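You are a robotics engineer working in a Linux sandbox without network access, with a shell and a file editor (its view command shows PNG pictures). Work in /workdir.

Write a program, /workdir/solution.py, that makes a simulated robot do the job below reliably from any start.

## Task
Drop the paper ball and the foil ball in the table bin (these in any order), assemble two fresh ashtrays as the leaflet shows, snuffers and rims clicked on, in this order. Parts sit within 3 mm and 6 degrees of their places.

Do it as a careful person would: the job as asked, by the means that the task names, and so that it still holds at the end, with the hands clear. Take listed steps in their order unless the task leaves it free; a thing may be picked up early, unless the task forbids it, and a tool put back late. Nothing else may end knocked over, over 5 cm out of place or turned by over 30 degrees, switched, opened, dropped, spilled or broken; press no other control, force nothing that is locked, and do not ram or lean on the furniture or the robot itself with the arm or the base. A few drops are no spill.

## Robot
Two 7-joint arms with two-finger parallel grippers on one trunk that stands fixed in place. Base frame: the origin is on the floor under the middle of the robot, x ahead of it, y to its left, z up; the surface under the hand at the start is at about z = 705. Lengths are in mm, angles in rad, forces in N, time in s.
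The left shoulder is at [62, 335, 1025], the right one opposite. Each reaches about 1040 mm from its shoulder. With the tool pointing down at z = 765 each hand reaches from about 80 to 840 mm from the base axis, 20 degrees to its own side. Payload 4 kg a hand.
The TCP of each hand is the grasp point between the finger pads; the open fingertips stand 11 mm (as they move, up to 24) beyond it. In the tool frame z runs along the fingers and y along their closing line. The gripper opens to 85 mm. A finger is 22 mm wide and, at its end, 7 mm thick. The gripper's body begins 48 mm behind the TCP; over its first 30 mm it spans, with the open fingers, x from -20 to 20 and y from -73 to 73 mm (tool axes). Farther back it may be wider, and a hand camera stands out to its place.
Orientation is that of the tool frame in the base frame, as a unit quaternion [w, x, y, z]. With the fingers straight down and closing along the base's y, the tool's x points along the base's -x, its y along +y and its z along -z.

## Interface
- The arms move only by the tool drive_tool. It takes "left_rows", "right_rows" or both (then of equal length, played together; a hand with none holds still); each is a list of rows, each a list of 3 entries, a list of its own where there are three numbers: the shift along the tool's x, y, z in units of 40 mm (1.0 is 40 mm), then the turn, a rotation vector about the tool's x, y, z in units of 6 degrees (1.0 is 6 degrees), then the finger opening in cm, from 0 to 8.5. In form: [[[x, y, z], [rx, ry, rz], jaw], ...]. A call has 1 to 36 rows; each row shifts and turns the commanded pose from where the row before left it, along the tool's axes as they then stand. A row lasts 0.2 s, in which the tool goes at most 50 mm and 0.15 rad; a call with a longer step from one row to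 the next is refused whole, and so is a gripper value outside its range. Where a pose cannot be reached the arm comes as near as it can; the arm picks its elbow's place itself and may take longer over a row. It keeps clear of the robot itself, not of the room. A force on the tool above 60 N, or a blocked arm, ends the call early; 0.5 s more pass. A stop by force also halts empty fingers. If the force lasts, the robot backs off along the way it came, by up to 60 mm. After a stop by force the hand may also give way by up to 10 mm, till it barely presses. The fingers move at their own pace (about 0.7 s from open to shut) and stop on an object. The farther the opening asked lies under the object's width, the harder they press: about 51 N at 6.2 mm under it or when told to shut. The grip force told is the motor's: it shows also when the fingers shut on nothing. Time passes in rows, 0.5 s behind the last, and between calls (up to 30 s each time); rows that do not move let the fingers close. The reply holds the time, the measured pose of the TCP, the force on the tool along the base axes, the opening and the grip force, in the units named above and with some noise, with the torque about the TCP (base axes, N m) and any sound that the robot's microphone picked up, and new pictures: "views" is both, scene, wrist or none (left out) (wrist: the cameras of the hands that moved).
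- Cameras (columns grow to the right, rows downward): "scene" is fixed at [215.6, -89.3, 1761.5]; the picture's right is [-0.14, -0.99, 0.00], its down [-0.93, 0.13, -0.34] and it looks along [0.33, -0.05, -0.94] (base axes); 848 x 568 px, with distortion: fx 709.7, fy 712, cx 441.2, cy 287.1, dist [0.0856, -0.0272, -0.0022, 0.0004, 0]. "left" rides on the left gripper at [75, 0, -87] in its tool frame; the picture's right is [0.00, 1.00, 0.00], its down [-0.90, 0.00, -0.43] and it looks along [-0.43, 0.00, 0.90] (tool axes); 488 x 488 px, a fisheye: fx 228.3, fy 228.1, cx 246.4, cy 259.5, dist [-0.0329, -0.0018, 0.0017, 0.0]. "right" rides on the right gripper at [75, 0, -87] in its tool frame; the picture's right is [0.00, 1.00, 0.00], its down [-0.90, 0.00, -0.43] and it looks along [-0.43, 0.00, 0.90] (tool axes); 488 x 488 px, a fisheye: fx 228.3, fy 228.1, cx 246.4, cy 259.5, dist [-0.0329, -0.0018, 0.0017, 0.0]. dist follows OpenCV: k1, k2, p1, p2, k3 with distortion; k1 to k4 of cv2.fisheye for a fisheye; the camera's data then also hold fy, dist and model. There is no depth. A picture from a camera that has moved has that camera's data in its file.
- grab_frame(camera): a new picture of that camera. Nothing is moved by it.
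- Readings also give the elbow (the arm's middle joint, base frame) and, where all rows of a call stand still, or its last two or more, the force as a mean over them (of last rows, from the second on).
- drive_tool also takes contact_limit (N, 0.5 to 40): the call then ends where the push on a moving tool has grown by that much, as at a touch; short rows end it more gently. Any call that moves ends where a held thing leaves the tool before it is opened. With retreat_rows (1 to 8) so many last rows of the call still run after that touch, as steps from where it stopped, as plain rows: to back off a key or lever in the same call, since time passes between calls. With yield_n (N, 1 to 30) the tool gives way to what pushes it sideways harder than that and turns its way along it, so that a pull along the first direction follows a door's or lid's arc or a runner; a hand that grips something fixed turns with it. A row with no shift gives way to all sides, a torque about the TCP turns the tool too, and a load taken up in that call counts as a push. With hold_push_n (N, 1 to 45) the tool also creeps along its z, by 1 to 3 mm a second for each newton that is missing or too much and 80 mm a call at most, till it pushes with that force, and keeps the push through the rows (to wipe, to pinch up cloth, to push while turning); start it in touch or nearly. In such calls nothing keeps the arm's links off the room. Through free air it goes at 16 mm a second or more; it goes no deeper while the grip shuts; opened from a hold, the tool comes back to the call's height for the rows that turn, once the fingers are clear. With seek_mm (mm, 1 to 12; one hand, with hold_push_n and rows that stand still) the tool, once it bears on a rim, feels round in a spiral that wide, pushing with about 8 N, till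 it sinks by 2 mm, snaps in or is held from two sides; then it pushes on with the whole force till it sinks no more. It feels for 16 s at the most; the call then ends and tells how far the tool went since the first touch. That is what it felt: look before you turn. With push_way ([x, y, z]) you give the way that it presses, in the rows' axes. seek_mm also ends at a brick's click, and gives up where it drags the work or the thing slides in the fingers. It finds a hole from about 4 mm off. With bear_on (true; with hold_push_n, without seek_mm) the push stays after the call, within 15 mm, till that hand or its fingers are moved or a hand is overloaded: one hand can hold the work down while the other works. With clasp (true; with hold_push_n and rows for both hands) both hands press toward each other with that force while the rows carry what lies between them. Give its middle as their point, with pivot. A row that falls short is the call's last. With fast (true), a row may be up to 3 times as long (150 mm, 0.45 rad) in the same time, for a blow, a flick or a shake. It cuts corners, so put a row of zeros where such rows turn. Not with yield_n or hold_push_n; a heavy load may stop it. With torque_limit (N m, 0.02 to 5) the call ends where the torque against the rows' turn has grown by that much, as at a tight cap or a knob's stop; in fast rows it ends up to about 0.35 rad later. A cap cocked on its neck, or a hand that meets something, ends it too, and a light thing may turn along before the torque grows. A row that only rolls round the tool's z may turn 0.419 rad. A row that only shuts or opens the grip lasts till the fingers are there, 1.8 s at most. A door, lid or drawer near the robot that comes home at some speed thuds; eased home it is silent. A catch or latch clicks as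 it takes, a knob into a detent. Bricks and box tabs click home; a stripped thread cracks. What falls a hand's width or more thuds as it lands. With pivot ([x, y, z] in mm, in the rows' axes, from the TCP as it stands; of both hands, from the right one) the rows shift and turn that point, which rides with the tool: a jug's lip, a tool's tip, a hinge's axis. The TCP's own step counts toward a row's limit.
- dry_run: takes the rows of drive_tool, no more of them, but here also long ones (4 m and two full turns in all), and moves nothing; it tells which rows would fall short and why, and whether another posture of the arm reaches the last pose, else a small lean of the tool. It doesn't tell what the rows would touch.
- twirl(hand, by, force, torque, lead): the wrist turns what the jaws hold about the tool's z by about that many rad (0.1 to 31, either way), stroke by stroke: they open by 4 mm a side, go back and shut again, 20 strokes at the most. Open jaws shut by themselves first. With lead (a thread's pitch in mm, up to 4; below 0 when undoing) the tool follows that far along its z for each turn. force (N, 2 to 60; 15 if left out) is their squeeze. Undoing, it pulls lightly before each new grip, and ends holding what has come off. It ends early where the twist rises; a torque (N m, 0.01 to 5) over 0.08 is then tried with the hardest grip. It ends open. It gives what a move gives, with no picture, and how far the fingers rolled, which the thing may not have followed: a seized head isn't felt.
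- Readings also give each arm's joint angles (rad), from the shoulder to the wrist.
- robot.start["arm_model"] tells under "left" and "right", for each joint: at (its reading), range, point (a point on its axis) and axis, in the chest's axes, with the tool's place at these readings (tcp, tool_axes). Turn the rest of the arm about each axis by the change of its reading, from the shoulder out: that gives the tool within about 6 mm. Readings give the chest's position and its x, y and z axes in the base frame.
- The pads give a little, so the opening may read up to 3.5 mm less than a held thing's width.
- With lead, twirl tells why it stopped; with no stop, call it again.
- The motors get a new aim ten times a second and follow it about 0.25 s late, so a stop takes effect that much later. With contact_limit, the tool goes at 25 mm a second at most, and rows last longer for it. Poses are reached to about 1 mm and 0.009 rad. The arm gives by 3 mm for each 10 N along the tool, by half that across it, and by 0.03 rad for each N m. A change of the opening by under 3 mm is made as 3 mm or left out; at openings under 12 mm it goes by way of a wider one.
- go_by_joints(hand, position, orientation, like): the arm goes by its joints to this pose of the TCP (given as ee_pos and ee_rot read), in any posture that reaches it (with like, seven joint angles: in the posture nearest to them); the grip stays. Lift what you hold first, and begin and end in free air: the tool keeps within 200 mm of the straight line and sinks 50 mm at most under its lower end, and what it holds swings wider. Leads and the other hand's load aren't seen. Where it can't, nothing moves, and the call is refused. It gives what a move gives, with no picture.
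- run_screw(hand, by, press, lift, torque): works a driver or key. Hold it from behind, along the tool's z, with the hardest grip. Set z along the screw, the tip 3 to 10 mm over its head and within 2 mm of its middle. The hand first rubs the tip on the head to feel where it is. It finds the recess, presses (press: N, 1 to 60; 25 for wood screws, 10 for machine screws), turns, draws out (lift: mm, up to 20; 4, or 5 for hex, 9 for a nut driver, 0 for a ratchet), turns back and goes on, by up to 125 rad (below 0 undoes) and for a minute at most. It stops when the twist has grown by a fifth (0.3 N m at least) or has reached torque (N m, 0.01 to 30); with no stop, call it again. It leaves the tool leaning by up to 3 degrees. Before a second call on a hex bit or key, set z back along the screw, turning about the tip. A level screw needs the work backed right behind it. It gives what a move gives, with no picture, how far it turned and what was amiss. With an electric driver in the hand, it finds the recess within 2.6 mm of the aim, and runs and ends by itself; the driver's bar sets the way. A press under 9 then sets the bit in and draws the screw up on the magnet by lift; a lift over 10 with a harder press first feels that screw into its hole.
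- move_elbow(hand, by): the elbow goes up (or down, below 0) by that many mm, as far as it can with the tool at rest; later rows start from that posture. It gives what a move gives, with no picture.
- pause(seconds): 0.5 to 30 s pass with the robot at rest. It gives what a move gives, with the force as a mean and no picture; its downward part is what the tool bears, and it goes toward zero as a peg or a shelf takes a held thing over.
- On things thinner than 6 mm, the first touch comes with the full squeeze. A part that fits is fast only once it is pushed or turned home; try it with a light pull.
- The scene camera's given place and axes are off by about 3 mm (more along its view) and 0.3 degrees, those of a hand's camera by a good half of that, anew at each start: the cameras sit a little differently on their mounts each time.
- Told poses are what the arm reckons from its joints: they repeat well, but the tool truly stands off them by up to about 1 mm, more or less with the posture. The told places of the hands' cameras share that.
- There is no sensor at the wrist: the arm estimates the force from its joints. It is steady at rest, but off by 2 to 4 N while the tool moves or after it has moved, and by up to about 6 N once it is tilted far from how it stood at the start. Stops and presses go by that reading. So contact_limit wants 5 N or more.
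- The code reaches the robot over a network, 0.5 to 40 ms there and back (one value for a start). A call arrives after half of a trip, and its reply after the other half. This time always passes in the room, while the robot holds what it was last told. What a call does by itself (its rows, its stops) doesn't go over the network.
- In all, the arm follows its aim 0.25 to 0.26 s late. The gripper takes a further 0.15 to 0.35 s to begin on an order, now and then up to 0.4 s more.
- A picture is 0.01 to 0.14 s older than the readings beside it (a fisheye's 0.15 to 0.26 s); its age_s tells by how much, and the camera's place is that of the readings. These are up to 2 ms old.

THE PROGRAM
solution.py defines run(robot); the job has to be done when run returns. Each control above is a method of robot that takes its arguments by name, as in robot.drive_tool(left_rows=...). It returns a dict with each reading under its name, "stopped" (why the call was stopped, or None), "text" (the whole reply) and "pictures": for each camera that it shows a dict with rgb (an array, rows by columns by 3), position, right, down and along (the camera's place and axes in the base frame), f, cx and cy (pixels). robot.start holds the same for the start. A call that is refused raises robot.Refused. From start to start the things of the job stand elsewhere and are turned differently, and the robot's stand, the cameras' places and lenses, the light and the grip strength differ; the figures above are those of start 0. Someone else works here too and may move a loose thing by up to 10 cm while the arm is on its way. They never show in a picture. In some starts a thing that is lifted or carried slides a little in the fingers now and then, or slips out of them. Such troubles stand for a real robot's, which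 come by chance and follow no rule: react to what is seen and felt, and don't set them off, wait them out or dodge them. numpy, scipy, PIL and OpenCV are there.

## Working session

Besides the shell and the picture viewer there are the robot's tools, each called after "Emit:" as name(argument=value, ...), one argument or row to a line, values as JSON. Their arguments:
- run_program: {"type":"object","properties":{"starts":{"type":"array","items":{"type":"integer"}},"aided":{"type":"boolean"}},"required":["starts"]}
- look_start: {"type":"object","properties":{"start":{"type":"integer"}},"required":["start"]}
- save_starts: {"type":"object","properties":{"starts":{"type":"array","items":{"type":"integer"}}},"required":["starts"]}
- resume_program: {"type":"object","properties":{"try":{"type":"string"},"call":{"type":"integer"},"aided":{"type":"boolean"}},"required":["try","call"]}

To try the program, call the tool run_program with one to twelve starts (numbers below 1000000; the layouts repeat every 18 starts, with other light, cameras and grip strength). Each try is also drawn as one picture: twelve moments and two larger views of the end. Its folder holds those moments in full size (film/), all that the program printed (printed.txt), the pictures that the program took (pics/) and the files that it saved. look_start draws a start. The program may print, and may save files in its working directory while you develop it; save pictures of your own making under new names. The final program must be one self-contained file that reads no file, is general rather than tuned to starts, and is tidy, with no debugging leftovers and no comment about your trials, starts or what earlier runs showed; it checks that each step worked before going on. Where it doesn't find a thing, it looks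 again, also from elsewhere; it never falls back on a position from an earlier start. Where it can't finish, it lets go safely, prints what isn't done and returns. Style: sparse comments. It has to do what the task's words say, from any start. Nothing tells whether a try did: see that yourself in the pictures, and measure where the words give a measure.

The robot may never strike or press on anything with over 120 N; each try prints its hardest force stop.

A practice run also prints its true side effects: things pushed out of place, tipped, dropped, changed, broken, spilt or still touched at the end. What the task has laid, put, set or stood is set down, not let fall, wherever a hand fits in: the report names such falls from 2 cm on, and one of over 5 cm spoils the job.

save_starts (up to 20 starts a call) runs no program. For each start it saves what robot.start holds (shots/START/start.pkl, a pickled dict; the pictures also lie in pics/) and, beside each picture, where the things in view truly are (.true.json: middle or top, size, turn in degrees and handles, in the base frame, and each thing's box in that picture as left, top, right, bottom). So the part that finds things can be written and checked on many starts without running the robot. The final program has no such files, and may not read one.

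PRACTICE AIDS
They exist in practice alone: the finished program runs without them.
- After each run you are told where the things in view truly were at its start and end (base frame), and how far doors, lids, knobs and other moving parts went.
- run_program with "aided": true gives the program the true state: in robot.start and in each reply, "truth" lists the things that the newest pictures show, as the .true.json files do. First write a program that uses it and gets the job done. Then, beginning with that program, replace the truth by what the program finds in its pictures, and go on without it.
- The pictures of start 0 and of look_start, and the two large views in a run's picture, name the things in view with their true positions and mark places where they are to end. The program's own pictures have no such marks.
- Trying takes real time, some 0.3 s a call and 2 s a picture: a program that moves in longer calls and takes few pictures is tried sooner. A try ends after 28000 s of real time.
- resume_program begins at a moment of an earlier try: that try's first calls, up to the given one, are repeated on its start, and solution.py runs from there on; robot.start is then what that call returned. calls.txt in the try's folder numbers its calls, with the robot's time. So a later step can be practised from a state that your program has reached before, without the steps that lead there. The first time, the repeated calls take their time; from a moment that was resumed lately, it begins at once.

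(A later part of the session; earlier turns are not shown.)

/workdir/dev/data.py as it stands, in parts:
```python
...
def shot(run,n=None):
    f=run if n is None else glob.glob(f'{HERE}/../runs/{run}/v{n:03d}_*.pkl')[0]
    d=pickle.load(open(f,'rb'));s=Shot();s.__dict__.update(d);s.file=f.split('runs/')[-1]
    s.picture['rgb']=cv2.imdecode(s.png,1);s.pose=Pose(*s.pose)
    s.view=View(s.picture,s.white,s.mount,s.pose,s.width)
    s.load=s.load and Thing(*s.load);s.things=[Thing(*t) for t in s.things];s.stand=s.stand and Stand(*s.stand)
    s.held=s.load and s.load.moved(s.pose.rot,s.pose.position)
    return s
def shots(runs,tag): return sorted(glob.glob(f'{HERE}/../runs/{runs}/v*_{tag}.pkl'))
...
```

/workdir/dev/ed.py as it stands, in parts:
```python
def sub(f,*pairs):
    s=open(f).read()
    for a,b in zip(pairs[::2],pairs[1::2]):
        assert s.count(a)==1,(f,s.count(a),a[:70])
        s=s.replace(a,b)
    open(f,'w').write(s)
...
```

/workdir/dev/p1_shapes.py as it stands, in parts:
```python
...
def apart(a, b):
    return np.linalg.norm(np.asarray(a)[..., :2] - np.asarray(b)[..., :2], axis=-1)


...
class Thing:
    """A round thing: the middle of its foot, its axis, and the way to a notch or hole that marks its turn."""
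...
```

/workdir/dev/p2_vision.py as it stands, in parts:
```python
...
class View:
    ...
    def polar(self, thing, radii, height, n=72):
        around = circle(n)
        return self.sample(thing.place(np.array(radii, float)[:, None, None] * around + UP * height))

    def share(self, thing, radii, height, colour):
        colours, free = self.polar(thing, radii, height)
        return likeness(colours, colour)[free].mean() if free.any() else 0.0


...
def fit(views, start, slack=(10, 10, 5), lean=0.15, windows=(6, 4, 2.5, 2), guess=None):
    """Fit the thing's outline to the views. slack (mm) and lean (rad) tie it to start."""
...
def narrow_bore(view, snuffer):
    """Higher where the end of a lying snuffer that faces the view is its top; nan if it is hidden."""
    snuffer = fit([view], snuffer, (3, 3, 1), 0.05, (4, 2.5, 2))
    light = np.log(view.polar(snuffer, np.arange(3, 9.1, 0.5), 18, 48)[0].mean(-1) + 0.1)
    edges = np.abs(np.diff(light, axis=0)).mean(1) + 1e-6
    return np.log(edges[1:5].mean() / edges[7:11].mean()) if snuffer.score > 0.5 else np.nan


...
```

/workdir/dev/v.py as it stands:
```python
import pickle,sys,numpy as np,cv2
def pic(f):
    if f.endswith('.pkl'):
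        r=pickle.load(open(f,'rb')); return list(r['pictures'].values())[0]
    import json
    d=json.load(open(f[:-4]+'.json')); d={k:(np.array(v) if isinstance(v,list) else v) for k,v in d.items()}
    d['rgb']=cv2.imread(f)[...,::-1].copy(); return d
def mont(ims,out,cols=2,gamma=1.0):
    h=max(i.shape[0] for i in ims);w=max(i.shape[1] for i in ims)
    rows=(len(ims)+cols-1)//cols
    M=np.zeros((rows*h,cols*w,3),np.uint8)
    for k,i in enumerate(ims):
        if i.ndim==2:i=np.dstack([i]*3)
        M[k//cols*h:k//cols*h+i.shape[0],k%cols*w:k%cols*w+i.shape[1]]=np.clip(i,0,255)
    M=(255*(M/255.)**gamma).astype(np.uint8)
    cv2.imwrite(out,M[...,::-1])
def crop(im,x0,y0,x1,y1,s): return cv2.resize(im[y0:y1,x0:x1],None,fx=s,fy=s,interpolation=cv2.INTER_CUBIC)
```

```bash
cd /workdir/dev; cat p5_job.py
```

```text
# ---------------------------------------------------------------- the job

def ball_grips(hand, ball):
    floor = ball.foot[2]
    pads = np.concatenate([block_points(b, 50) for b in hand_blocks(30)[:2]])
    for cost, rot in attitudes(hand, ball.middle):
        for aside in (0, -3.5, 3.5, -7, 7):
            position = ball.middle + rot @ [aside, 0, 15]
            short = max(floor + 2.5 - (position + pads @ rot.T)[:, 2].min(), 0)
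            yield cost + 0.08 * aside ** 2 + 0.25 * short ** 2, Pose(position + rot[:, 2] * short / rot[2, 2], rot)


def part_grips(thing):
    part = PARTS[thing.kind]
    for yaw in YAWS:
        rot = thing.frame @ attitude(yaw)
        for offset in {part.offset, -part.offset}:
            yield 0, Pose(thing.foot + rot @ [0, offset, part.tips + tip_reach(part.width)], rot)


def leaning_grip(snuffer, lean, yaw=0.0):
    """A grip on a lying snuffer with the wrist toward its top, so that the hand can stand it up."""
    rot = attitude(bearing(snuffer.axis) + yaw, np.cross(UP, snuffer.axis) * lean)
    tips = snuffer.middle + (11 * np.sin(lean) - 8.3) * UP + (11 * np.cos(lean) - 7.5) * snuffer.axis
    return Pose(tips + tip_reach(19) * rot[:, 2], rot)


def straight_grips(snuffer):
    """(cost, pose) of a hand that points down and takes a lying snuffer by its sides or by its ends."""
    for quarter in range(4):
        rot = attitude(bearing(snuffer.axis) + quarter * np.pi / 2)
        for depth in (7, 2, -3) if quarter % 2 else (7, 3):
            for aside in (0, -7, 7):
                position = snuffer.middle + rot @ [aside, 0, tip_reach(19) - depth]
                yield 18 + (abs(aside) - depth) / 2, Pose(position, rot)


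def upright_poses(load, foot, yaws):
    """The poses in which the hand stands its load on foot."""
    rots = [attitude(yaw) @ swing(load.axis, UP) for yaw in yaws]
    return [Pose(foot - rot @ load.foot, rot) for rot in rots]


def reach_round(hand, pose, thing):
    if hand.feel(pose, 4, 6.5):
        if np.linalg.norm(hand.pose.position - pose.position) > 4.5:
            raise Mishap('the fingers do not get round the %s' % thing.kind)
        hand.rise(2)


class Job:
    def __init__(self, robot):
        self.left, self.right = self.hands = Hand(robot, 'left'), Hand(robot, 'right')
        self.table = Table()

    def prepare(self):
        table = self.table
        for hand in self.hands:
            hand.unfold()
        table.find_stand(self.right)
        table.survey(self.right, 130, -90)
        back = [t.foot[0] + t.radius for t in table.things if t.kind in ('bin', 'tray') and t.score > 0.6]
        table.bounds = Bounds(max(back + [table.stand.middle[0] + 215]) + 70, table.stand.middle[1])
        for hand in (self.right, self.left):
            table.tune_camera(hand)
            table.survey(hand, 0, 290 * hand.sign)
            table.park(hand)

    def release(self, hand):
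        self.table.expect(hand.held())
        hand.load = None
        hand.grip(hand.width + 8)
        hand.rise(35)

    def set_down(self, hand):
        """Stand the load on a free patch of its board, or lay it there so that it can be stood up."""
        table, load = self.table, hand.load
        if not len(table.felt.free_spots(load.radius + 8)):
            table.survey(hand, 0, 280 * hand.sign, 220)
        spots = table.felt.free_spots(load.radius)
        if not len(spots):
            raise Stuck('there is no room to put the %s down' % load.kind)
        options, lays = [], {}
        for spot in spots:
            if load.tilt < 70:
                options += [(0, pose) for pose in upright_poses(load, spot, YAWS[::3])]
                continue
            for yaw in YAWS[::3]:
                rot = attitude(yaw)
                lay = Pose(spot + load.radius * UP - rot @ load.middle, rot)
                options.append((hand.strain(lay), leaning_grip(load.moved(rot, lay.position), LEAN)))
                lays[id(options[-1][1])] = lay
        _, pose = table.choose(hand, options, hand.bulk(34, 6), 1)
        pose = lays.get(id(pose), pose)
        table.travel(hand, shifted(pose, 15 * UP), 1.0)
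        hand.feel(shifted(pose, -10 * UP), 1.5)
        self.release(hand)

    def recover(self, hand):
        """After a mishap: note a load that is gone, and get the fingers clear."""
        hand.failed += hand.chosen
        hand.rest(3)
        if hand.load and not hand.pinches():
            self.table.expect(Thing(hand.load.kind, at_height(hand.held().foot, TABLE)))
            hand.load = None
        if not hand.load and hand.pinches():
            hand.grip(hand.width + 8)
        hand.back_off(np.clip(850 - hand.pose.position[2], 1, 45))

    def persist(self, hand, step, kind):
        """Repeat a step until it finds its work done."""
        trouble, hand.failed = 'the %s did not stay in its place' % kind, []
        for _ in range(20):
            try:
                if hand.cramped():
                    hand.rise(950 - hand.pose.position[2])
                    hand.unfold()
                if step(hand, kind):
                    return
            except Mishap as mishap:
                trouble = mishap
                self.recover(hand)
        raise Stuck(trouble)

    def give_up(self, hand):
        """Put down what the hand holds, and take it clear of the work."""
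        with suppress(Stuck, Mishap, hand.robot.Refused):
            self.recover(hand)
            if hand.load:
                self.set_down(hand)
        with suppress(Mishap, hand.robot.Refused):
            if hand.load:
                hand.feel(shifted(hand.pose, UP * (TABLE - hand.held().foot[2])), 5)
                self.release(hand)
            self.table.park(hand)

    # The balls

    def see_ball(self, view, ball):
        find = find_paper if ball.kind == 'paper ball' else find_gold
        return any(apart(t.middle, ball.middle) < 7 for t in find(view, ball.middle, 30))

    def pick_ball(self, hand, kind):
        table = self.table
        hand.jaw = 85.0
        ball, _ = table.locate(hand, [kind])
        table.forget(ball)
        ball = Thing(kind, at_height(ball.foot, table.support(ball)), score=ball.score)
        table.things.append(ball)
        options = list(ball_grips(hand, ball))
        sight = np.linspace(10 * UP + 0.15 * CAMERA, 55 * UP + CAMERA, 20)
        plans = [(table.choose(hand, options, hand.bulk(jaw, 4, [sight]), 2.5, ball), jaw) for jaw in (46, 35)]
        (_, pose), opening = min(plans, key=lambda plan: plan[0][0] - 0.1 * plan[1])
        table.travel(hand, shifted(pose, 55 * UP), 1.0)
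        if not self.see_ball(hand.look(), ball):
            ball.score -= 0.2
            raise Mishap('the %s is not where it was seen' % kind)
        hand.grip(opening)
        reach_round(hand, pose, ball)
        for opening in (22.5, 19.3, 16.1, 12.9):
            hand.grip(opening)
            if hand.squeeze > 14 and hand.width > opening + 2.8:
                break
        else:
            raise Mishap('the %s was missed' % kind)
        table.forget(ball)
        hand.take(ball)
        hand.rise(35)

    def bin_ball(self, hand, kind):
        table = self.table
        if not hand.load:
            self.pick_ball(hand, kind)
        tub, _ = table.locate(hand, ['bin'], 240)
        options = [(cost, Pose(tub.foot + 128 * UP - rot @ hand.load.middle, rot))
                   for cost, rot in attitudes(hand, tub.foot)]
        _, pose = table.choose(hand, options, hand.bulk(40, 12), 6)
        table.travel(hand, pose)
        seen = fit([hand.look()], tub, (10, 10, 1), 0.005)
        if seen.score < 0.5 or apart(seen.foot, tub.foot) > 8:
            raise Mishap('the bin is not where it was seen')
        if hand.feel(shifted(pose, -40 * UP), 5, 8) or not hand.pinches():
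            raise Mishap('the %s did not get into the bin' % kind)
        hand.load = None
        hand.grip(42)
        hand.rise(45)
        hand.jaw = 85.0
        view = table.look_down(hand, tub.foot, 225)
        if shows_in_bin(view, tub, kind):
            return True
        table.note(view)
        table.survey(hand, 130, -90)
        return not table.best(hand, [kind])

    # The parts

    def measure(self, views, thing):
        """The pose of a loose part from a view from above and a slanting one."""
        if thing.kind == 'snuffer':
            return fit(views, thing, (6, 6, 0.1), 0.002, (5, 3, 2))
        free = fit(views, thing, (10, 10, 5), 0.15)
        floor = min((TABLE, BOARD, SEAT, PARTS[thing.kind].rest), key=lambda z: abs(z - free.foot[2]))
        level = fit(views, Thing(thing.kind, free.middle - UP * free.height / 2), (10, 10, 3), 0.0002, (3, 2))
        if free.tilt < 2.5 or free.tilt < 6 and level.score > free.score - 0.05:
            free = Thing(thing.kind, level.foot, score=level.score)
            if abs(level.foot[2] - floor) < 2.5:
                free = Thing(thing.kind, at_height(level.foot, floor), score=level.score)
        return read_mark(views[0], free)

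    def pick_part(self, hand, thing, above):
        table, part = self.table, PARTS[thing.kind]
        _, pose = table.choose(hand, part_grips(thing), hand.bulk(part.opening, 6), 4, thing)
        table.travel(hand, shifted(pose, (thing.height + 25) * UP))
        slanting = hand.look()
        table.forget(thing)
        thing = self.measure([above, slanting], thing)
        table.things.append(thing)
        if fit([slanting], thing, (1, 1, 1), 0.01, (2,)).score < 0.4:
            raise Mishap('the %s is not where it was seen' % thing.kind)
        self.grasp(hand, thing)
        hand.rise(25)

    def clasp(self, hand, pose, thing, part):
        reach_round(hand, pose, thing)
        hand.grip(part.squeeze)
        if abs(hand.width - part.width) > 2.5:
            raise Mishap('the %s was missed' % thing.kind)
        self.table.forget(thing)
        hand.take(thing)

    def grasp(self, hand, thing):
        table, part = self.table, PARTS[thing.kind]
        _, pose = table.choose(hand, part_grips(thing), hand.bulk(part.opening, 6), 4, thing)
        hand.jaw = part.opening
        table.travel(hand, shifted(pose, (thing.height - part.tips + 12) * thing.axis), 0.6)
        self.clasp(hand, pose, thing, part)
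        x, y, z = hand.load.foot
        hand.load = Thing(thing.kind, [x, np.sign(y) * part.offset, z], mark=hand.load.mark)

    def see_load(self, hand, view):
        """Measure how the part sits in the fingers."""
        seen = fit([view.from_hand(hand.pose)], hand.load, (3, 0.1, 1), (0.002, 0.03))
        if seen.score > 0.35:
            hand.load = seen
        view.hide(hand.held().cage())

    def see_seat(self, hand, view):
        """Measure the middle of the work that the hand's load goes on."""
        table = self.table
        kind, z = table.landmark(hand.side)
        table.see_stand(view)
        seen = fit([view], Thing(kind, table.seat(hand.side, z)), (10, 10, 1), 0.002)
        if seen.score < 0.45 or apart(seen.foot, view.position) > 30:
            table.find_stand(hand)
            raise Mishap('the stand is not where it was seen')
        if hand.load.kind == 'snuffer':
            post = fit([view], Thing('post', at_height(seen.foot, SHAPES['post'].foot)), (3, 3, 0.1), 0.002, (3, 2))
            if post.score > 0.6 and apart(post.foot, seen.foot) < 2.5:
                return post.foot
        return seen.foot

    def seat_poses(self, hand, seat, yaws):
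        part = PARTS[hand.load.kind]
        if part.period:
            mark = bearing(swing(hand.load.axis, UP) @ hand.load.mark)
            yaws = self.table.stand.angle - mark + np.arange(0, 6, part.period)
        return upright_poses(hand.load, at_height(seat, part.rest), yaws)

    def place_part(self, hand):
        table, kind = self.table, hand.load.kind
        hand.clicked = False
        part, seat = PARTS[kind], table.seat(hand.side)
        inward = unit(table.stand.middle - seat)
        options = [(1 - pose.rot[:, 0] @ inward, pose) for pose in self.seat_poses(hand, seat, YAWS)]
        _, pose = table.choose(hand, options, hand.bulk(part.width + 8, 6), 4)
        height = part.entry + 8 - TABLE + (CAMERA - hand.load.foot)[2]
        view = table.look_down(hand, seat - 10 * pose.rot[:, 0], height, [(0, pose.rot)])
        self.see_load(hand, view)
        seat = self.see_seat(hand, view)
        poses = self.seat_poses(hand, seat, [hand.angles(pose)[1]])
        pose = max(poses, key=lambda p: p.rot[:, 0] @ pose.rot[:, 0])
        table.travel(hand, shifted(pose, (part.entry - part.rest + 6) * UP), 0.3)
        touched = hand.feel(shifted(pose, -8 * UP))
        if touched and hand.pinches() and hand.held().foot[2] > part.inside:
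            hand.rest(2, hold_push_n=8, seek_mm=3, push_way=(-FLIP * hand.pose.rot[2]).tolist())
        if not touched or not hand.pinches() or hand.held().foot[2] > part.inside:
            hand.misfits += 1
            raise Mishap('the %s does not go into its place' % kind)
        self.release(hand)

    def seated(self, hand, view, kind):
        """The part, if the view from above shows it down in its place."""
        table, part = self.table, PARTS[kind]
        table.built[hand.side].append(kind)
        table.see_stand(view)
        work, z = table.landmark(hand.side)
        table.built[hand.side].pop()
        work = fit([view], Thing(work, table.seat(hand.side, z)), (10, 10, 5), 0.02)
        if work.score < 0.45 or abs(work.foot[2] - z) > 3.5:
            return None
        thing = Thing(kind, at_height(work.foot, part.rest), score=work.score)
        if kind == 'snuffer':
            thing = fit([view], thing, (5, 5, 0.1), 0.02, (4, 2.5, 2))
            right = thing.score > 0.5 and apart(thing.foot, work.foot) < 3.5
        elif kind == 'liner':
            right = view.share(thing, [15, 25, 34], 16, 'black') > 0.9 and view.share(work, [43], 34, 'steel') > 0.8
        else:
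            right = kind != 'grate' or hole_pattern(view, thing)[0] > 0.06
        return thing if right else None

    def aligned(self, hand, view, thing):
        """Whether the seated grate or rim is turned as on the leaflet; if not, turn it where it sits."""
        error = wrap(bearing(read_mark(view, thing).mark) - self.table.stand.angle, PARTS[thing.kind].period)
        if abs(error) < 0.055 or not thing.mark.any():
            return True
        self.grasp(hand, thing)
        rot = turn(-error * UP)
        turned = Pose(thing.foot + rot @ (hand.pose.position - thing.foot), rot @ hand.pose.rot)
        hand.drive(hand.rows([shifted(hand.pose, 1.5 * UP), shifted(turned, 1.5 * UP), turned], 2, 0.05))
        self.release(hand)
        return False

    def press(self, hand, thing):
        """Press the snuffer or the rim home with the fingertips; tell whether it clicked."""
        hand.jaw = 62.0 if thing.kind == 'rim' else 0.0
        top = at_height(thing.foot, PARTS[thing.kind].rest + thing.height + tip_reach(hand.jaw))
        options = [(0, Pose(top + 8 * UP, attitude(yaw))) for yaw in YAWS]
        _, pose = self.table.choose(hand, options, hand.bulk(hand.jaw, 8), 4, thing)
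        self.table.travel(hand, pose, 0.5)
        hand.feel(shifted(pose, -16 * UP))
        for push in (12, 20, 28, 36, 45):
            if not hand.clicked:
                hand.rest(4, hold_push_n=push)
        if not hand.clicked:
            hand.back_off(4)
            hand.feel(shifted(pose, -16 * UP))
            hand.drive(hand.rows([shifted(hand.pose, -16 * UP)], 0.8))  # the arm gives 3 mm for each 10 N
        hand.back_off(30)
        return hand.clicked

    def fetch_part(self, hand, kind):
        table = self.table
        thing, view = table.locate(hand, [kind, 'lying ' + kind])
        if kind == 'snuffer':
            table.forget(thing)
            lift = table.support(thing) + (9 if thing.kind == kind else 9.8) - thing.middle[2]
            thing = thing.moved(np.eye(3), lift * UP)
            table.things.append(thing)
        if thing.kind != kind:
            self.pick_to_tip(hand, thing, self.top_end(hand, thing))
        elif kind == 'snuffer' and upside_down(view, thing):
            self.pick_to_tip(hand, thing, circle(18))
        else:
            self.pick_part(hand, thing, view)

    def fit_part(self, hand, kind):
        table = self.table
        if hand.load and (hand.load.kind != kind or hand.misfits > 1):
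            self.set_down(hand)
            return False
        if hand.load:
            self.place_part(hand)
        hand.jaw = 85.0
        guess, thing = table.best(hand, [kind]), None
        if guess and apart(guess.foot, table.seat(hand.side)) < 45:
            view = table.look_down(hand, table.seat(hand.side), 195)
            thing = self.seated(hand, view, kind)
        if not thing:
            self.fetch_part(hand, kind)
            return False
        marked = Thing('grate', at_height(thing.foot, PARTS['grate'].rest)) if kind == 'snuffer' else thing
        if PARTS[marked.kind].period and not hand.clicked and not self.aligned(hand, view, marked):
            return False
        if kind in ('snuffer', 'rim') and not hand.clicked and not self.press(hand, thing):
            raise Mishap('the %s did not click' % kind)
        table.things = [t for t in table.things if apart(t.foot, thing.foot) > 45]
        table.built[hand.side].append(kind)
        table.park(hand)
        return True

    # A snuffer on its side or on its head

    def top_end(self, hand, snuffer):
        """The way to a lying snuffer's top as a list of one, which is empty if its ends can't be told apart."""
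        across = bearing(snuffer.axis) + np.pi / 2
        rots = [(0, attitude(across)), (0, attitude(across + np.pi))]
        ways = snuffer.axis, -snuffer.axis
        views = [self.table.look_down(hand, snuffer.middle + 115 * way, 135, rots) for way in ways]
        ends = [Thing(snuffer.kind, snuffer.middle - 9 * way, way) for way in ways]
        narrow = [narrow_bore(view, end) for view, end in zip(views, ends)]
        if abs(narrow[0] - narrow[1]) > 0.2:
            return [unit(at_height(fit(views, ends[np.argmax(narrow)], (3, 3, 0.1), 0.05, (4, 2.5, 2)).axis, 0))]
        return []

    def pick_to_tip(self, hand, snuffer, ways):
        """Take the snuffer so that one of these level ways can be turned up, or else just so as to move it."""
        def laid(way):
            return Thing('lying snuffer', at_height(snuffer.middle, floor + 9.8) - 9 * way, way)

        table = self.table
        floor = table.support(snuffer)
        plain = laid(ways[0] if len(ways) else snuffer.axis)
        options = list(straight_grips(plain))
        for way in ways:
            options += [(0, leaning_grip(laid(way), LEAN)), (3, leaning_grip(laid(way), np.pi / 2 - LEAN, np.pi))]
        _, pose = table.choose(hand, options, hand.bulk(34, 5), 1.5, snuffer)
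        hand.jaw = 34.0
        table.travel(hand, shifted(pose, 35 * UP), 0.6)
        self.clasp(hand, pose, snuffer, PARTS['snuffer'])
        hand.take(plain if pose.rot[2, 2] > 0.95 else laid(unit(at_height(pose.rot[:, 2], 0))))
        hand.rise(25)


def run(robot):
    job = Job(robot)
    steps = [('the %s in the bin' % kind, job.right, job.bin_ball, kind) for kind in BALLS]
    steps += [('the %s %s' % (hand.side, kind), hand, job.fit_part, kind)
              for kind in PARTS for hand in (job.right, job.left)]
    try:
        job.prepare()
        while steps:
            job.persist(*steps[0][1:])
            steps.pop(0)
    except (Stuck, Mishap, robot.Refused) as trouble:
        print('Stopped, as %s. Not done: %s.' % (trouble, ', '.join(step[0] for step in steps)))
        for hand in job.hands:
            job.give_up(hand)
```

```bash
cd /workdir/dev; cat shim.py data.py build.sh ed.py; ls ../runs | tail -30; ls ..
```

```text
# ================= development shim
import pickle as _pk, sys as _sys, time as _time, traceback as _tb
np.set_printoptions(precision=1, suppress=True, linewidth=200)
_N={'dish':'steel dish','liner':'black liner','grate':'steel grate','snuffer':'brass snuffer','lying snuffer':'brass snuffer','rim':'notched rim','bin':'table bin','tray':'shallow used ashtray','foil ball':'foil ball','paper ball':'paper ball','seated dish':'steel dish'}
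class _S: truth=[];t=0;n=0;calls=0;log=None;short=[];job=None
def _p(*a):
    _S.log.write('%6.1f c%d '%(_S.t,_S.calls)+' '.join(str(x) for x in a)+'\n');_S.log.flush()
def _err(t):
    c=[q for q in _S.truth if q['name']==_N.get(t.kind)]
    s='%s %s tilt %.1f sc %.2f'%(t.kind,t.middle,t.tilt,t.score)
    if np.any(t.mark): s+=' yaw %.1f'%np.degrees(bearing(t.mark))
    if not c: return s
    q=min(c,key=lambda q:apart(q['centre'],t.middle))
    return s+' ERR %s true tilt %s yaw %s'%(t.middle-q['centre'],q['tilt'],q['yaw'])
class _Robot:
    def __init__(s,r): s.r=r;s.start=r.start;s.Refused=r.Refused
    def __getattr__(s,n):
        def f(**k):
            _S.calls+=1
            r=getattr(s.r,n)(**k)
            if 'time' in r:_S.t=r['time']
            if 'left_elbow' in r:_S.last=r
            if 'hold_push_n' in k or 'contact_limit' in k:
                h=[a for a in k if 'rows' in a][0][:-5];_S.F=np.array(r[h+'_ft_force'])
                if 'hold_push_n' in k:_p(' push',k['hold_push_n'],r[h+'_ee_pos'],_S.F)
            if 'truth' in r and n=='grab_frame':_S.truth=r['truth']
            if r.get('stopped') and 'changed by' not in r['stopped']:_p('STOP',r['stopped']);'left the tool' in r['stopped'] or 'it sank' in r['stopped'] or _S.short.append('%.0f STOP %s'%(_S.t,r['stopped'][30:85]))
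            if r.get('heard'):
                _p('HEARD',r['heard'],{a:b for a,b in k.items() if 'rows' not in a});_S.short.append('%.0f %s%s'%(_S.t,r['heard'],k.get('hold_push_n','')))
            if 'seek_mm' in k:_p('SEEK',r['text'][-300:].replace('\n',' | '));_S.short.append('%.0f seek'%_S.t)
            if n=='dry_run':_p('DRY',[a for a in r if 'short' in a],r['text'][:160].replace('\n',' | '))
            return r
        return f
def _wrap(cls,name,after):
    old=getattr(cls,name)
    def f(self,*a,**k):
        r=old(self,*a,**k);after(self,r,*a);return r
    setattr(cls,name,f)
def _look(h,v):
    f=_sys._getframe(2);tags=[]
    while f and f.f_code.co_name not in('persist','run'):
        if f.f_code.co_name not in('f','look_down'):tags.append(f.f_code.co_name)
        f=f.f_back
    T=_S.job.table;d=lambda t:t and (t.kind,t.foot,t.axis,t.score,t.mark)
    _S.n+=1
    _pk.dump(dict(picture={k:x for k,x in v.picture.items() if k!='rgb'},png=cv2.imencode('.png',v.picture['rgb'])[1],white=h.white,mount=h.mount,pose=tuple(h.pose),width=h.width,side=h.side,truth=_S.truth,load=d(h.load),things=[d(t) for t in T.things],stand=T.stand and (T.stand.middle,T.stand.angle),built={k:list(x) for k,x in T.built.items()},tags=tags,t=_S.t),open('v%03d_%s.pkl'%(_S.n,tags[0]),'wb'))
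    _p(' look',_S.n,tags[0],h.side,v.position,'yaw %.0f twist %.2f'%(np.degrees(h.angles(h.pose)[1]),h.angles(h.pose)[1]-h.azimuth(h.pose.position)),np.array(_S.last[h.side+'_joint angles']))
_wrap(Hand,'look',_look)
_wrap(Hand,'feel',lambda h,r,p,*a:_p(' feel',r,h.pose.position,'left',h.pose.position-p.position,'F',_S.F,h.load and 'foot %.1f'%h.held().foot[2]))
_wrap(Hand,'grip',lambda h,r,o:_p(' grip %.1f'%o,h.width,h.squeeze))
_wrap(Table,'locate',lambda T,r,*a:_p('located',_err(r[0])))
_wrap(Table,'choose',lambda T,r,h,*a:r[0]>6 and _p(' choose',_sys._getframe(2).f_code.co_name,'cost %.1f'%r[0],r[1].position,np.degrees(np.hstack(h.angles(r[1])))))
_wrap(Table,'tune_camera',lambda T,r,h:_p('mount',h.side,h.mount[:3],np.degrees(h.mount[3:]),T.stand.middle,np.degrees(T.stand.angle),T.stand.score))
_wrap(Job,'prepare',lambda J,r:[_p(' known',_err(t)) for t in J.table.things])
_wrap(Job,'measure',lambda J,r,*a:_p('measured',_err(r)))
_wrap(Job,'see_load',lambda J,r,h,*a:_p('load',h.load.foot,np.degrees(h.load.axis[:2]),_err(h.held())))
_wrap(Job,'see_seat',lambda J,r,h,*a:_p('seat',r,r-J.table.seat(h.side),'angle %.1f'%np.degrees(J.table.stand.angle)))
_wrap(Job,'seated',lambda J,r,*a:_p('seated',r and _err(r)))
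_wrap(Job,'persist',lambda J,r,h,s,k:_p('DONE',h.side,k,'cpu %.0f'%_time.process_time(),'\n'))
def _mi(s,*a): _p('MISHAP',*a);_S.short.append('%.0f MISHAP %s'%(_S.t,a[0]));Exception.__init__(s,*a)
Mishap.__init__=_mi
def _ji(J,r,*a):_S.job=J
_wrap(Job,'__init__',_ji)
_run=run
def run(robot):
    _S.log=open('log.txt','w')
    try:_run(_Robot(robot))
    except Exception:_p(_tb.format_exc());print(_tb.format_exc()[-600:])
    print('; '.join(_S.short)[-900:])

def _wf(name,after):
    old=globals()[name]
    def f(*a,**k):
        r=old(*a,**k);after(r,*a);return r
    globals()[name]=f
_wf('shows_in_bin',lambda r,*a:(_p('in bin',r),r or _S.short.append('not seen in bin')))
_wf('upside_down',lambda r,v,s:r and (_p('UPSIDE'),_S.short.append('%.0f upside'%_S.t)))
_wrap(Job,'aligned',lambda J,r,h,v,t:(_p('aligned',r,_err(t)),r or _S.short.append('%.0f turn %s'%(_S.t,t.kind))))
_wf('narrow_bore',lambda r,v,s:_p('narrow %.2f'%r,s.axis))
import pickle,glob,numpy as np,cv2,os,sys,time
from v import mont,crop,pic
np.set_printoptions(precision=2,suppress=True,linewidth=200)
HERE=os.path.dirname(os.path.abspath(__file__))
for f in sorted(glob.glob(HERE+'/p[0-9]_*.py')): exec(compile(open(f).read(),f,'exec'))
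S6=[19,20,21,22,25,28,29,32,33,34]
CAMR=np.array([[0,1,0],[-.9023,0,-.4311],[-.4311,0,.9023]])
def tool_of(p,w=85):
    ax=np.array([p['right'],p['down'],p['along']]);R=ax.T@CAMR
    return Pose(p['position']-R@[75,0,-87],R*FLIP),w
_w={}
MOUNT=pickle.load(open(HERE+'/mounts.pkl','rb')) if os.path.exists(HERE+'/mounts.pkl') else {}
def load6(s,n,mount=True):
    d=f'{HERE}/../runs/006_start{s}/';r=pickle.load(open(d+n+'.pkl','rb'));(cam,p),=r['pictures'].items()
    if (s,cam) not in _w:_w[s,cam]=white_of(pic(d+f'pics/000_{cam}.png')['rgb'])
    return View(p,_w[s,cam],MOUNT.get((s,cam),np.zeros(6)) if mount else np.zeros(6),*tool_of(p)),r['truth']
NAMES={'dish':'steel dish','liner':'black liner','grate':'steel grate','snuffer':'brass snuffer','rim':'notched rim','bin':'table bin','tray':'shallow used ashtray','bowl':'ashtray','foil ball':'foil ball','paper ball':'paper ball','stand':'ashtray stand'}
def tr(truth,kind):
    if kind=='ring':
        return [dict(centre=np.array(t['centre'])+k*56*heading(np.radians(t['yaw']))+[0,0,8.5],tilt=0) for t in tr(truth,'stand') for k in(1,-1)]
    return sorted([t for t in truth if t['name']==NAMES[kind]],key=lambda t:t['centre'][1])
def draw(view,things,size=300,half=None,gamma=.7):
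    t=things[0];uv=view.project(t.place(t.hull()));c=(uv.max(0)+uv.min(0))/2;h=half or (uv.max(0)-uv.min(0)).max()*.65+5
    k=size/2/h;M=np.array([[k,0,size/2-k*c[0]],[0,k,size/2-k*c[1]]])
    im=cv2.warpAffine((np.clip(view.image*.7,0,1)**gamma*255).astype(np.uint8),M,(size,size),flags=cv2.INTER_CUBIC)
    for t,col in zip(things,[(255,0,255),(0,255,255),(255,255,0),(255,0,0)]*5):
        l,n=outline(view,t);uv=view.project(t.place(l));fr=view.pixels(uv[None])[1][0]
        for p in uv[fr]@M[:,:2].T+M[:,2]: cv2.circle(im,(int(round(p[0])),int(round(p[1]))),1,col,-1)
    return im
class Shot: pass
def shot(run,n=None):
    f=run if n is None else glob.glob(f'{HERE}/../runs/{run}/v{n:03d}_*.pkl')[0]
    d=pickle.load(open(f,'rb'));s=Shot();s.__dict__.update(d);s.file=f.split('runs/')[-1]
    s.picture['rgb']=cv2.imdecode(s.png,1);s.pose=Pose(*s.pose)
    s.view=View(s.picture,s.white,s.mount,s.pose,s.width)
    s.load=s.load and Thing(*s.load);s.things=[Thing(*t) for t in s.things];s.stand=s.stand and Stand(*s.stand)
    s.held=s.load and s.load.moved(s.pose.rot,s.pose.position)
    return s
def shots(runs,tag): return sorted(glob.glob(f'{HERE}/../runs/{runs}/v*_{tag}.pkl'))
def at(s,p,half=40,size=240,gain=.8):
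    c=s.view.project(np.array(p,float));k=size/2/half;M=np.array([[k,0,size/2-k*c[0]],[0,k,size/2-k*c[1]]])
    return cv2.warpAffine((np.clip(s.view.image*gain,0,1)**.7*255).astype(np.uint8),M,(size,size),flags=cv2.INTER_CUBIC)
def full(s,size=400): return cv2.resize((np.clip(s.view.image*.8,0,1)**.7*255).astype(np.uint8),(size,size),interpolation=cv2.INTER_AREA)
def near(s,kind,p):
    T=tr(s.truth,kind.replace('lying ',''))
    return min(T,key=lambda q:apart(q['centre'],p)) if T else None
class _R: start=pickle.load(open('/workdir/shots/0/start.pkl','rb'))
def world(s):
    h=Hand(_R,s.side);h.pose=s.pose;h.width=s.width;h.load=s.load
    T=Table();T.things=list(s.things);T.stand=s.stand;T.built=s.built;T.bounds=Bounds(s.stand.middle[0]+285,s.stand.middle[1])
    return h,T
def blame(T,h,pose,bulk,room,skip=None):
    out=['strain %.1f'%h.strain(pose)];P=pose.position+bulk[0]@pose.rot.T
    for o in T.obstacles(skip):
        d=room+bulk[1]-o.distance(P)
        if d.max()>0: out.append('%s %.1f at %s'%(getattr(o,'kind',type(o).__name__),d.max(),bulk[0][d.argmax()].round()))
    return '; '.join(out)
#!/bin/bash
cd /workdir/dev
python3 - "$@" <<'P'
import glob,sys
s='\n\n\n'.join(open(f).read().strip('\n') for f in sorted(glob.glob('p[0-9]_*.py')))+'\n'
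if 'final' not in sys.argv: s+=open('shim.py').read()
for f in sys.argv[1:]:
    if f.endswith('.py'): s+='\n'+open(f).read()
compile(s,'s','exec');open('../solution.py','w').write(s);print(len(s.splitlines()),'lines')
P
def sub(f,*pairs):
    s=open(f).read()
    for a,b in zip(pairs[::2],pairs[1::2]):
        assert s.count(a)==1,(f,s.count(a),a[:70])
        s=s.replace(a,b)
    open(f,'w').write(s)
def span(f,a,b,new):
    s=open(f).read();assert s.count(a)==1,(f,s.count(a),a);i=s.index(a);j=s.index(b,i) if b else len(s)
    open(f,'w').write(s[:i]+new+s[j:])
006_start19
006_start20
006_start21
006_start22
006_start25
006_start28
006_start29
006_start32
006_start33
006_start34
007_start0
007_start19
008_start20
008_start21
008_start22
008_start25
008_start29
008_start33
009_start36
009_start38
009_start40
009_start41
009_start42
009_start44
009_start45
009_start46
009_start47
009_start51
010_start40
010_start41
dev
pics
runs
shots
solution.py
start0
view
```

```bash
cd /workdir/dev; python3 - <<'E'
from ed import *
sub('p2_vision.py',"if snuffer.score > 0.5 else np.nan","if snuffer.score > 0.2 else np.nan")
sub('p5_job.py',"16, 'black') > 0.9 and","16, 'black') > 0.35 and")
E
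./build.sh
cat > t_a.py <<'E'
from data import *
for f in shots('00[789]*','top_end'):
    s=shot(f)
    L=[t for t in s.things if t.kind=='lying snuffer']
    t=min(L,key=lambda t:abs(apart(t.middle,s.view.position)-115))
    way=t.axis*np.sign(t.axis@(s.view.position-t.middle))
    e=Thing(t.kind,t.middle-9*way,way)
    f2=fit([s.view],e,(3,3,1),0.05,(4,2.5,2))
    c,fr=s.view.polar(f2,[7.5,8.5],18,48)
    print(s.file,'%.2f'%f2.score,'%.2f'%narrow_bore(s.view,e),'gold %.2f'%s.view.share(f2,[7.5,8.5],18,'gold'),fr.mean())
E
python3 t_a.py
```

```text
1497 lines
007_start0/v046_top_end.pkl 0.62 0.34 gold 1.00 1.0
007_start0/v047_top_end.pkl 0.93 0.06 gold 1.00 1.0
007_start19/v058_top_end.pkl 0.28 -0.26 gold 0.86 1.0
007_start19/v059_top_end.pkl 0.35 -0.28 gold 0.43 1.0
007_start19/v062_top_end.pkl 0.50 0.41 gold 0.60 1.0
007_start19/v063_top_end.pkl 0.53 -0.00 gold 0.73 1.0
007_start19/v066_top_end.pkl 0.42 0.24 gold 0.69 1.0
007_start19/v067_top_end.pkl 0.37 -0.69 gold 0.59 1.0
007_start19/v070_top_end.pkl 0.47 0.48 gold 0.61 1.0
007_start19/v071_top_end.pkl 0.50 -0.13 gold 0.73 1.0
007_start19/v074_top_end.pkl 0.45 0.56 gold 0.61 1.0
007_start19/v075_top_end.pkl 0.34 0.07 gold 0.75 1.0
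007_start19/v078_top_end.pkl 0.50 0.50 gold 0.60 1.0
007_start19/v079_top_end.pkl 0.47 0.05 gold 0.71 1.0
007_start19/v082_top_end.pkl 0.47 0.53 gold 0.61 1.0
007_start19/v083_top_end.pkl 0.53 -0.16 gold 0.71 1.0
007_start19/v086_top_end.pkl 0.47 0.37 gold 0.61 1.0
007_start19/v087_top_end.pkl 0.30 -0.14 gold 0.76 1.0
007_start19/v090_top_end.pkl 0.42 0.50 gold 0.61 1.0
007_start19/v091_top_end.pkl 0.30 -0.22 gold 0.75 1.0
007_start19/v094_top_end.pkl 0.40 0.64 gold 0.60 1.0
007_start19/v095_top_end.pkl 0.30 0.12 gold 0.76 1.0
008_start20/v050_top_end.pkl 0.95 -0.10 gold 1.00 1.0
008_start20/v051_top_end.pkl 0.65 0.69 gold 1.00 1.0
008_start20/v053_top_end.pkl 0.68 0.83 gold 1.00 1.0
008_start20/v054_top_end.pkl 0.90 -0.03 gold 1.00 1.0
008_start20/v062_top_end.pkl 0.97 -0.11 gold 1.00 1.0
008_start20/v063_top_end.pkl 0.75 0.88 gold 1.00 1.0
008_start25/v050_top_end.pkl 0.62 0.63 gold 1.00 1.0
008_start25/v051_top_end.pkl 0.78 0.03 gold 1.00 1.0
008_start33/v058_top_end.pkl 0.65 -0.23 gold 0.98 1.0
008_start33/v059_top_end.pkl 0.75 -0.66 gold 1.00 1.0
009_start36/v054_top_end.pkl 0.97 -0.21 gold 1.00 1.0
009_start36/v055_top_end.pkl 0.72 0.34 gold 1.00 1.0
009_start36/v057_top_end.pkl 0.72 0.39 gold 1.00 1.0
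009_start36/v058_top_end.pkl 0.78 -0.52 gold 0.89 1.0
009_start36/v067_top_end.pkl 0.90 -0.34 gold 1.00 1.0
009_start36/v068_top_end.pkl 0.80 0.57 gold 1.00 1.0
009_start36/v070_top_end.pkl 0.65 -1.26 gold 0.96 1.0
009_start36/v071_top_end.pkl 0.80 -0.09 gold 1.00 1.0
009_start38/v046_top_end.pkl 0.75 0.86 gold 1.00 1.0
009_start38/v047_top_end.pkl 0.97 0.14 gold 1.00 1.0
009_start38/v049_top_end.pkl 0.88 -0.64 gold 1.00 1.0
009_start38/v050_top_end.pkl 0.97 -0.23 gold 1.00 1.0
009_start38/v056_top_end.pkl 0.93 -0.41 gold 0.93 1.0
009_start38/v057_top_end.pkl 0.65 0.46 gold 0.92 1.0
009_start38/v060_top_end.pkl 0.80 -0.73 gold 0.97 1.0
009_start38/v061_top_end.pkl 1.00 -0.10 gold 0.97 1.0
009_start38/v066_top_end.pkl 0.90 0.19 gold 1.00 1.0
009_start38/v067_top_end.pkl 0.68 -0.75 gold 0.72 1.0
009_start38/v070_top_end.pkl 0.72 -0.61 gold 0.98 1.0
009_start38/v071_top_end.pkl 0.72 0.22 gold 1.00 1.0
009_start46/v050_top_end.pkl 0.70 0.93 gold 1.00 1.0
009_start46/v051_top_end.pkl 0.95 -0.32 gold 1.00 1.0
009_start46/v053_top_end.pkl 0.80 0.06 gold 1.00 1.0
009_start46/v054_top_end.pkl 0.85 -0.37 gold 1.00 1.0
009_start47/v050_top_end.pkl 0.57 0.05 gold 1.00 1.0
009_start47/v051_top_end.pkl 0.15 nan gold 0.58 1.0
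```

```bash
cd /workdir/dev; python3 - <<'E'
from ed import *
sub('p2_vision.py',"if snuffer.score > 0.2 else np.nan","if snuffer.score > 0.35 else np.nan")
E
./build.sh
```

```text
1497 lines
```

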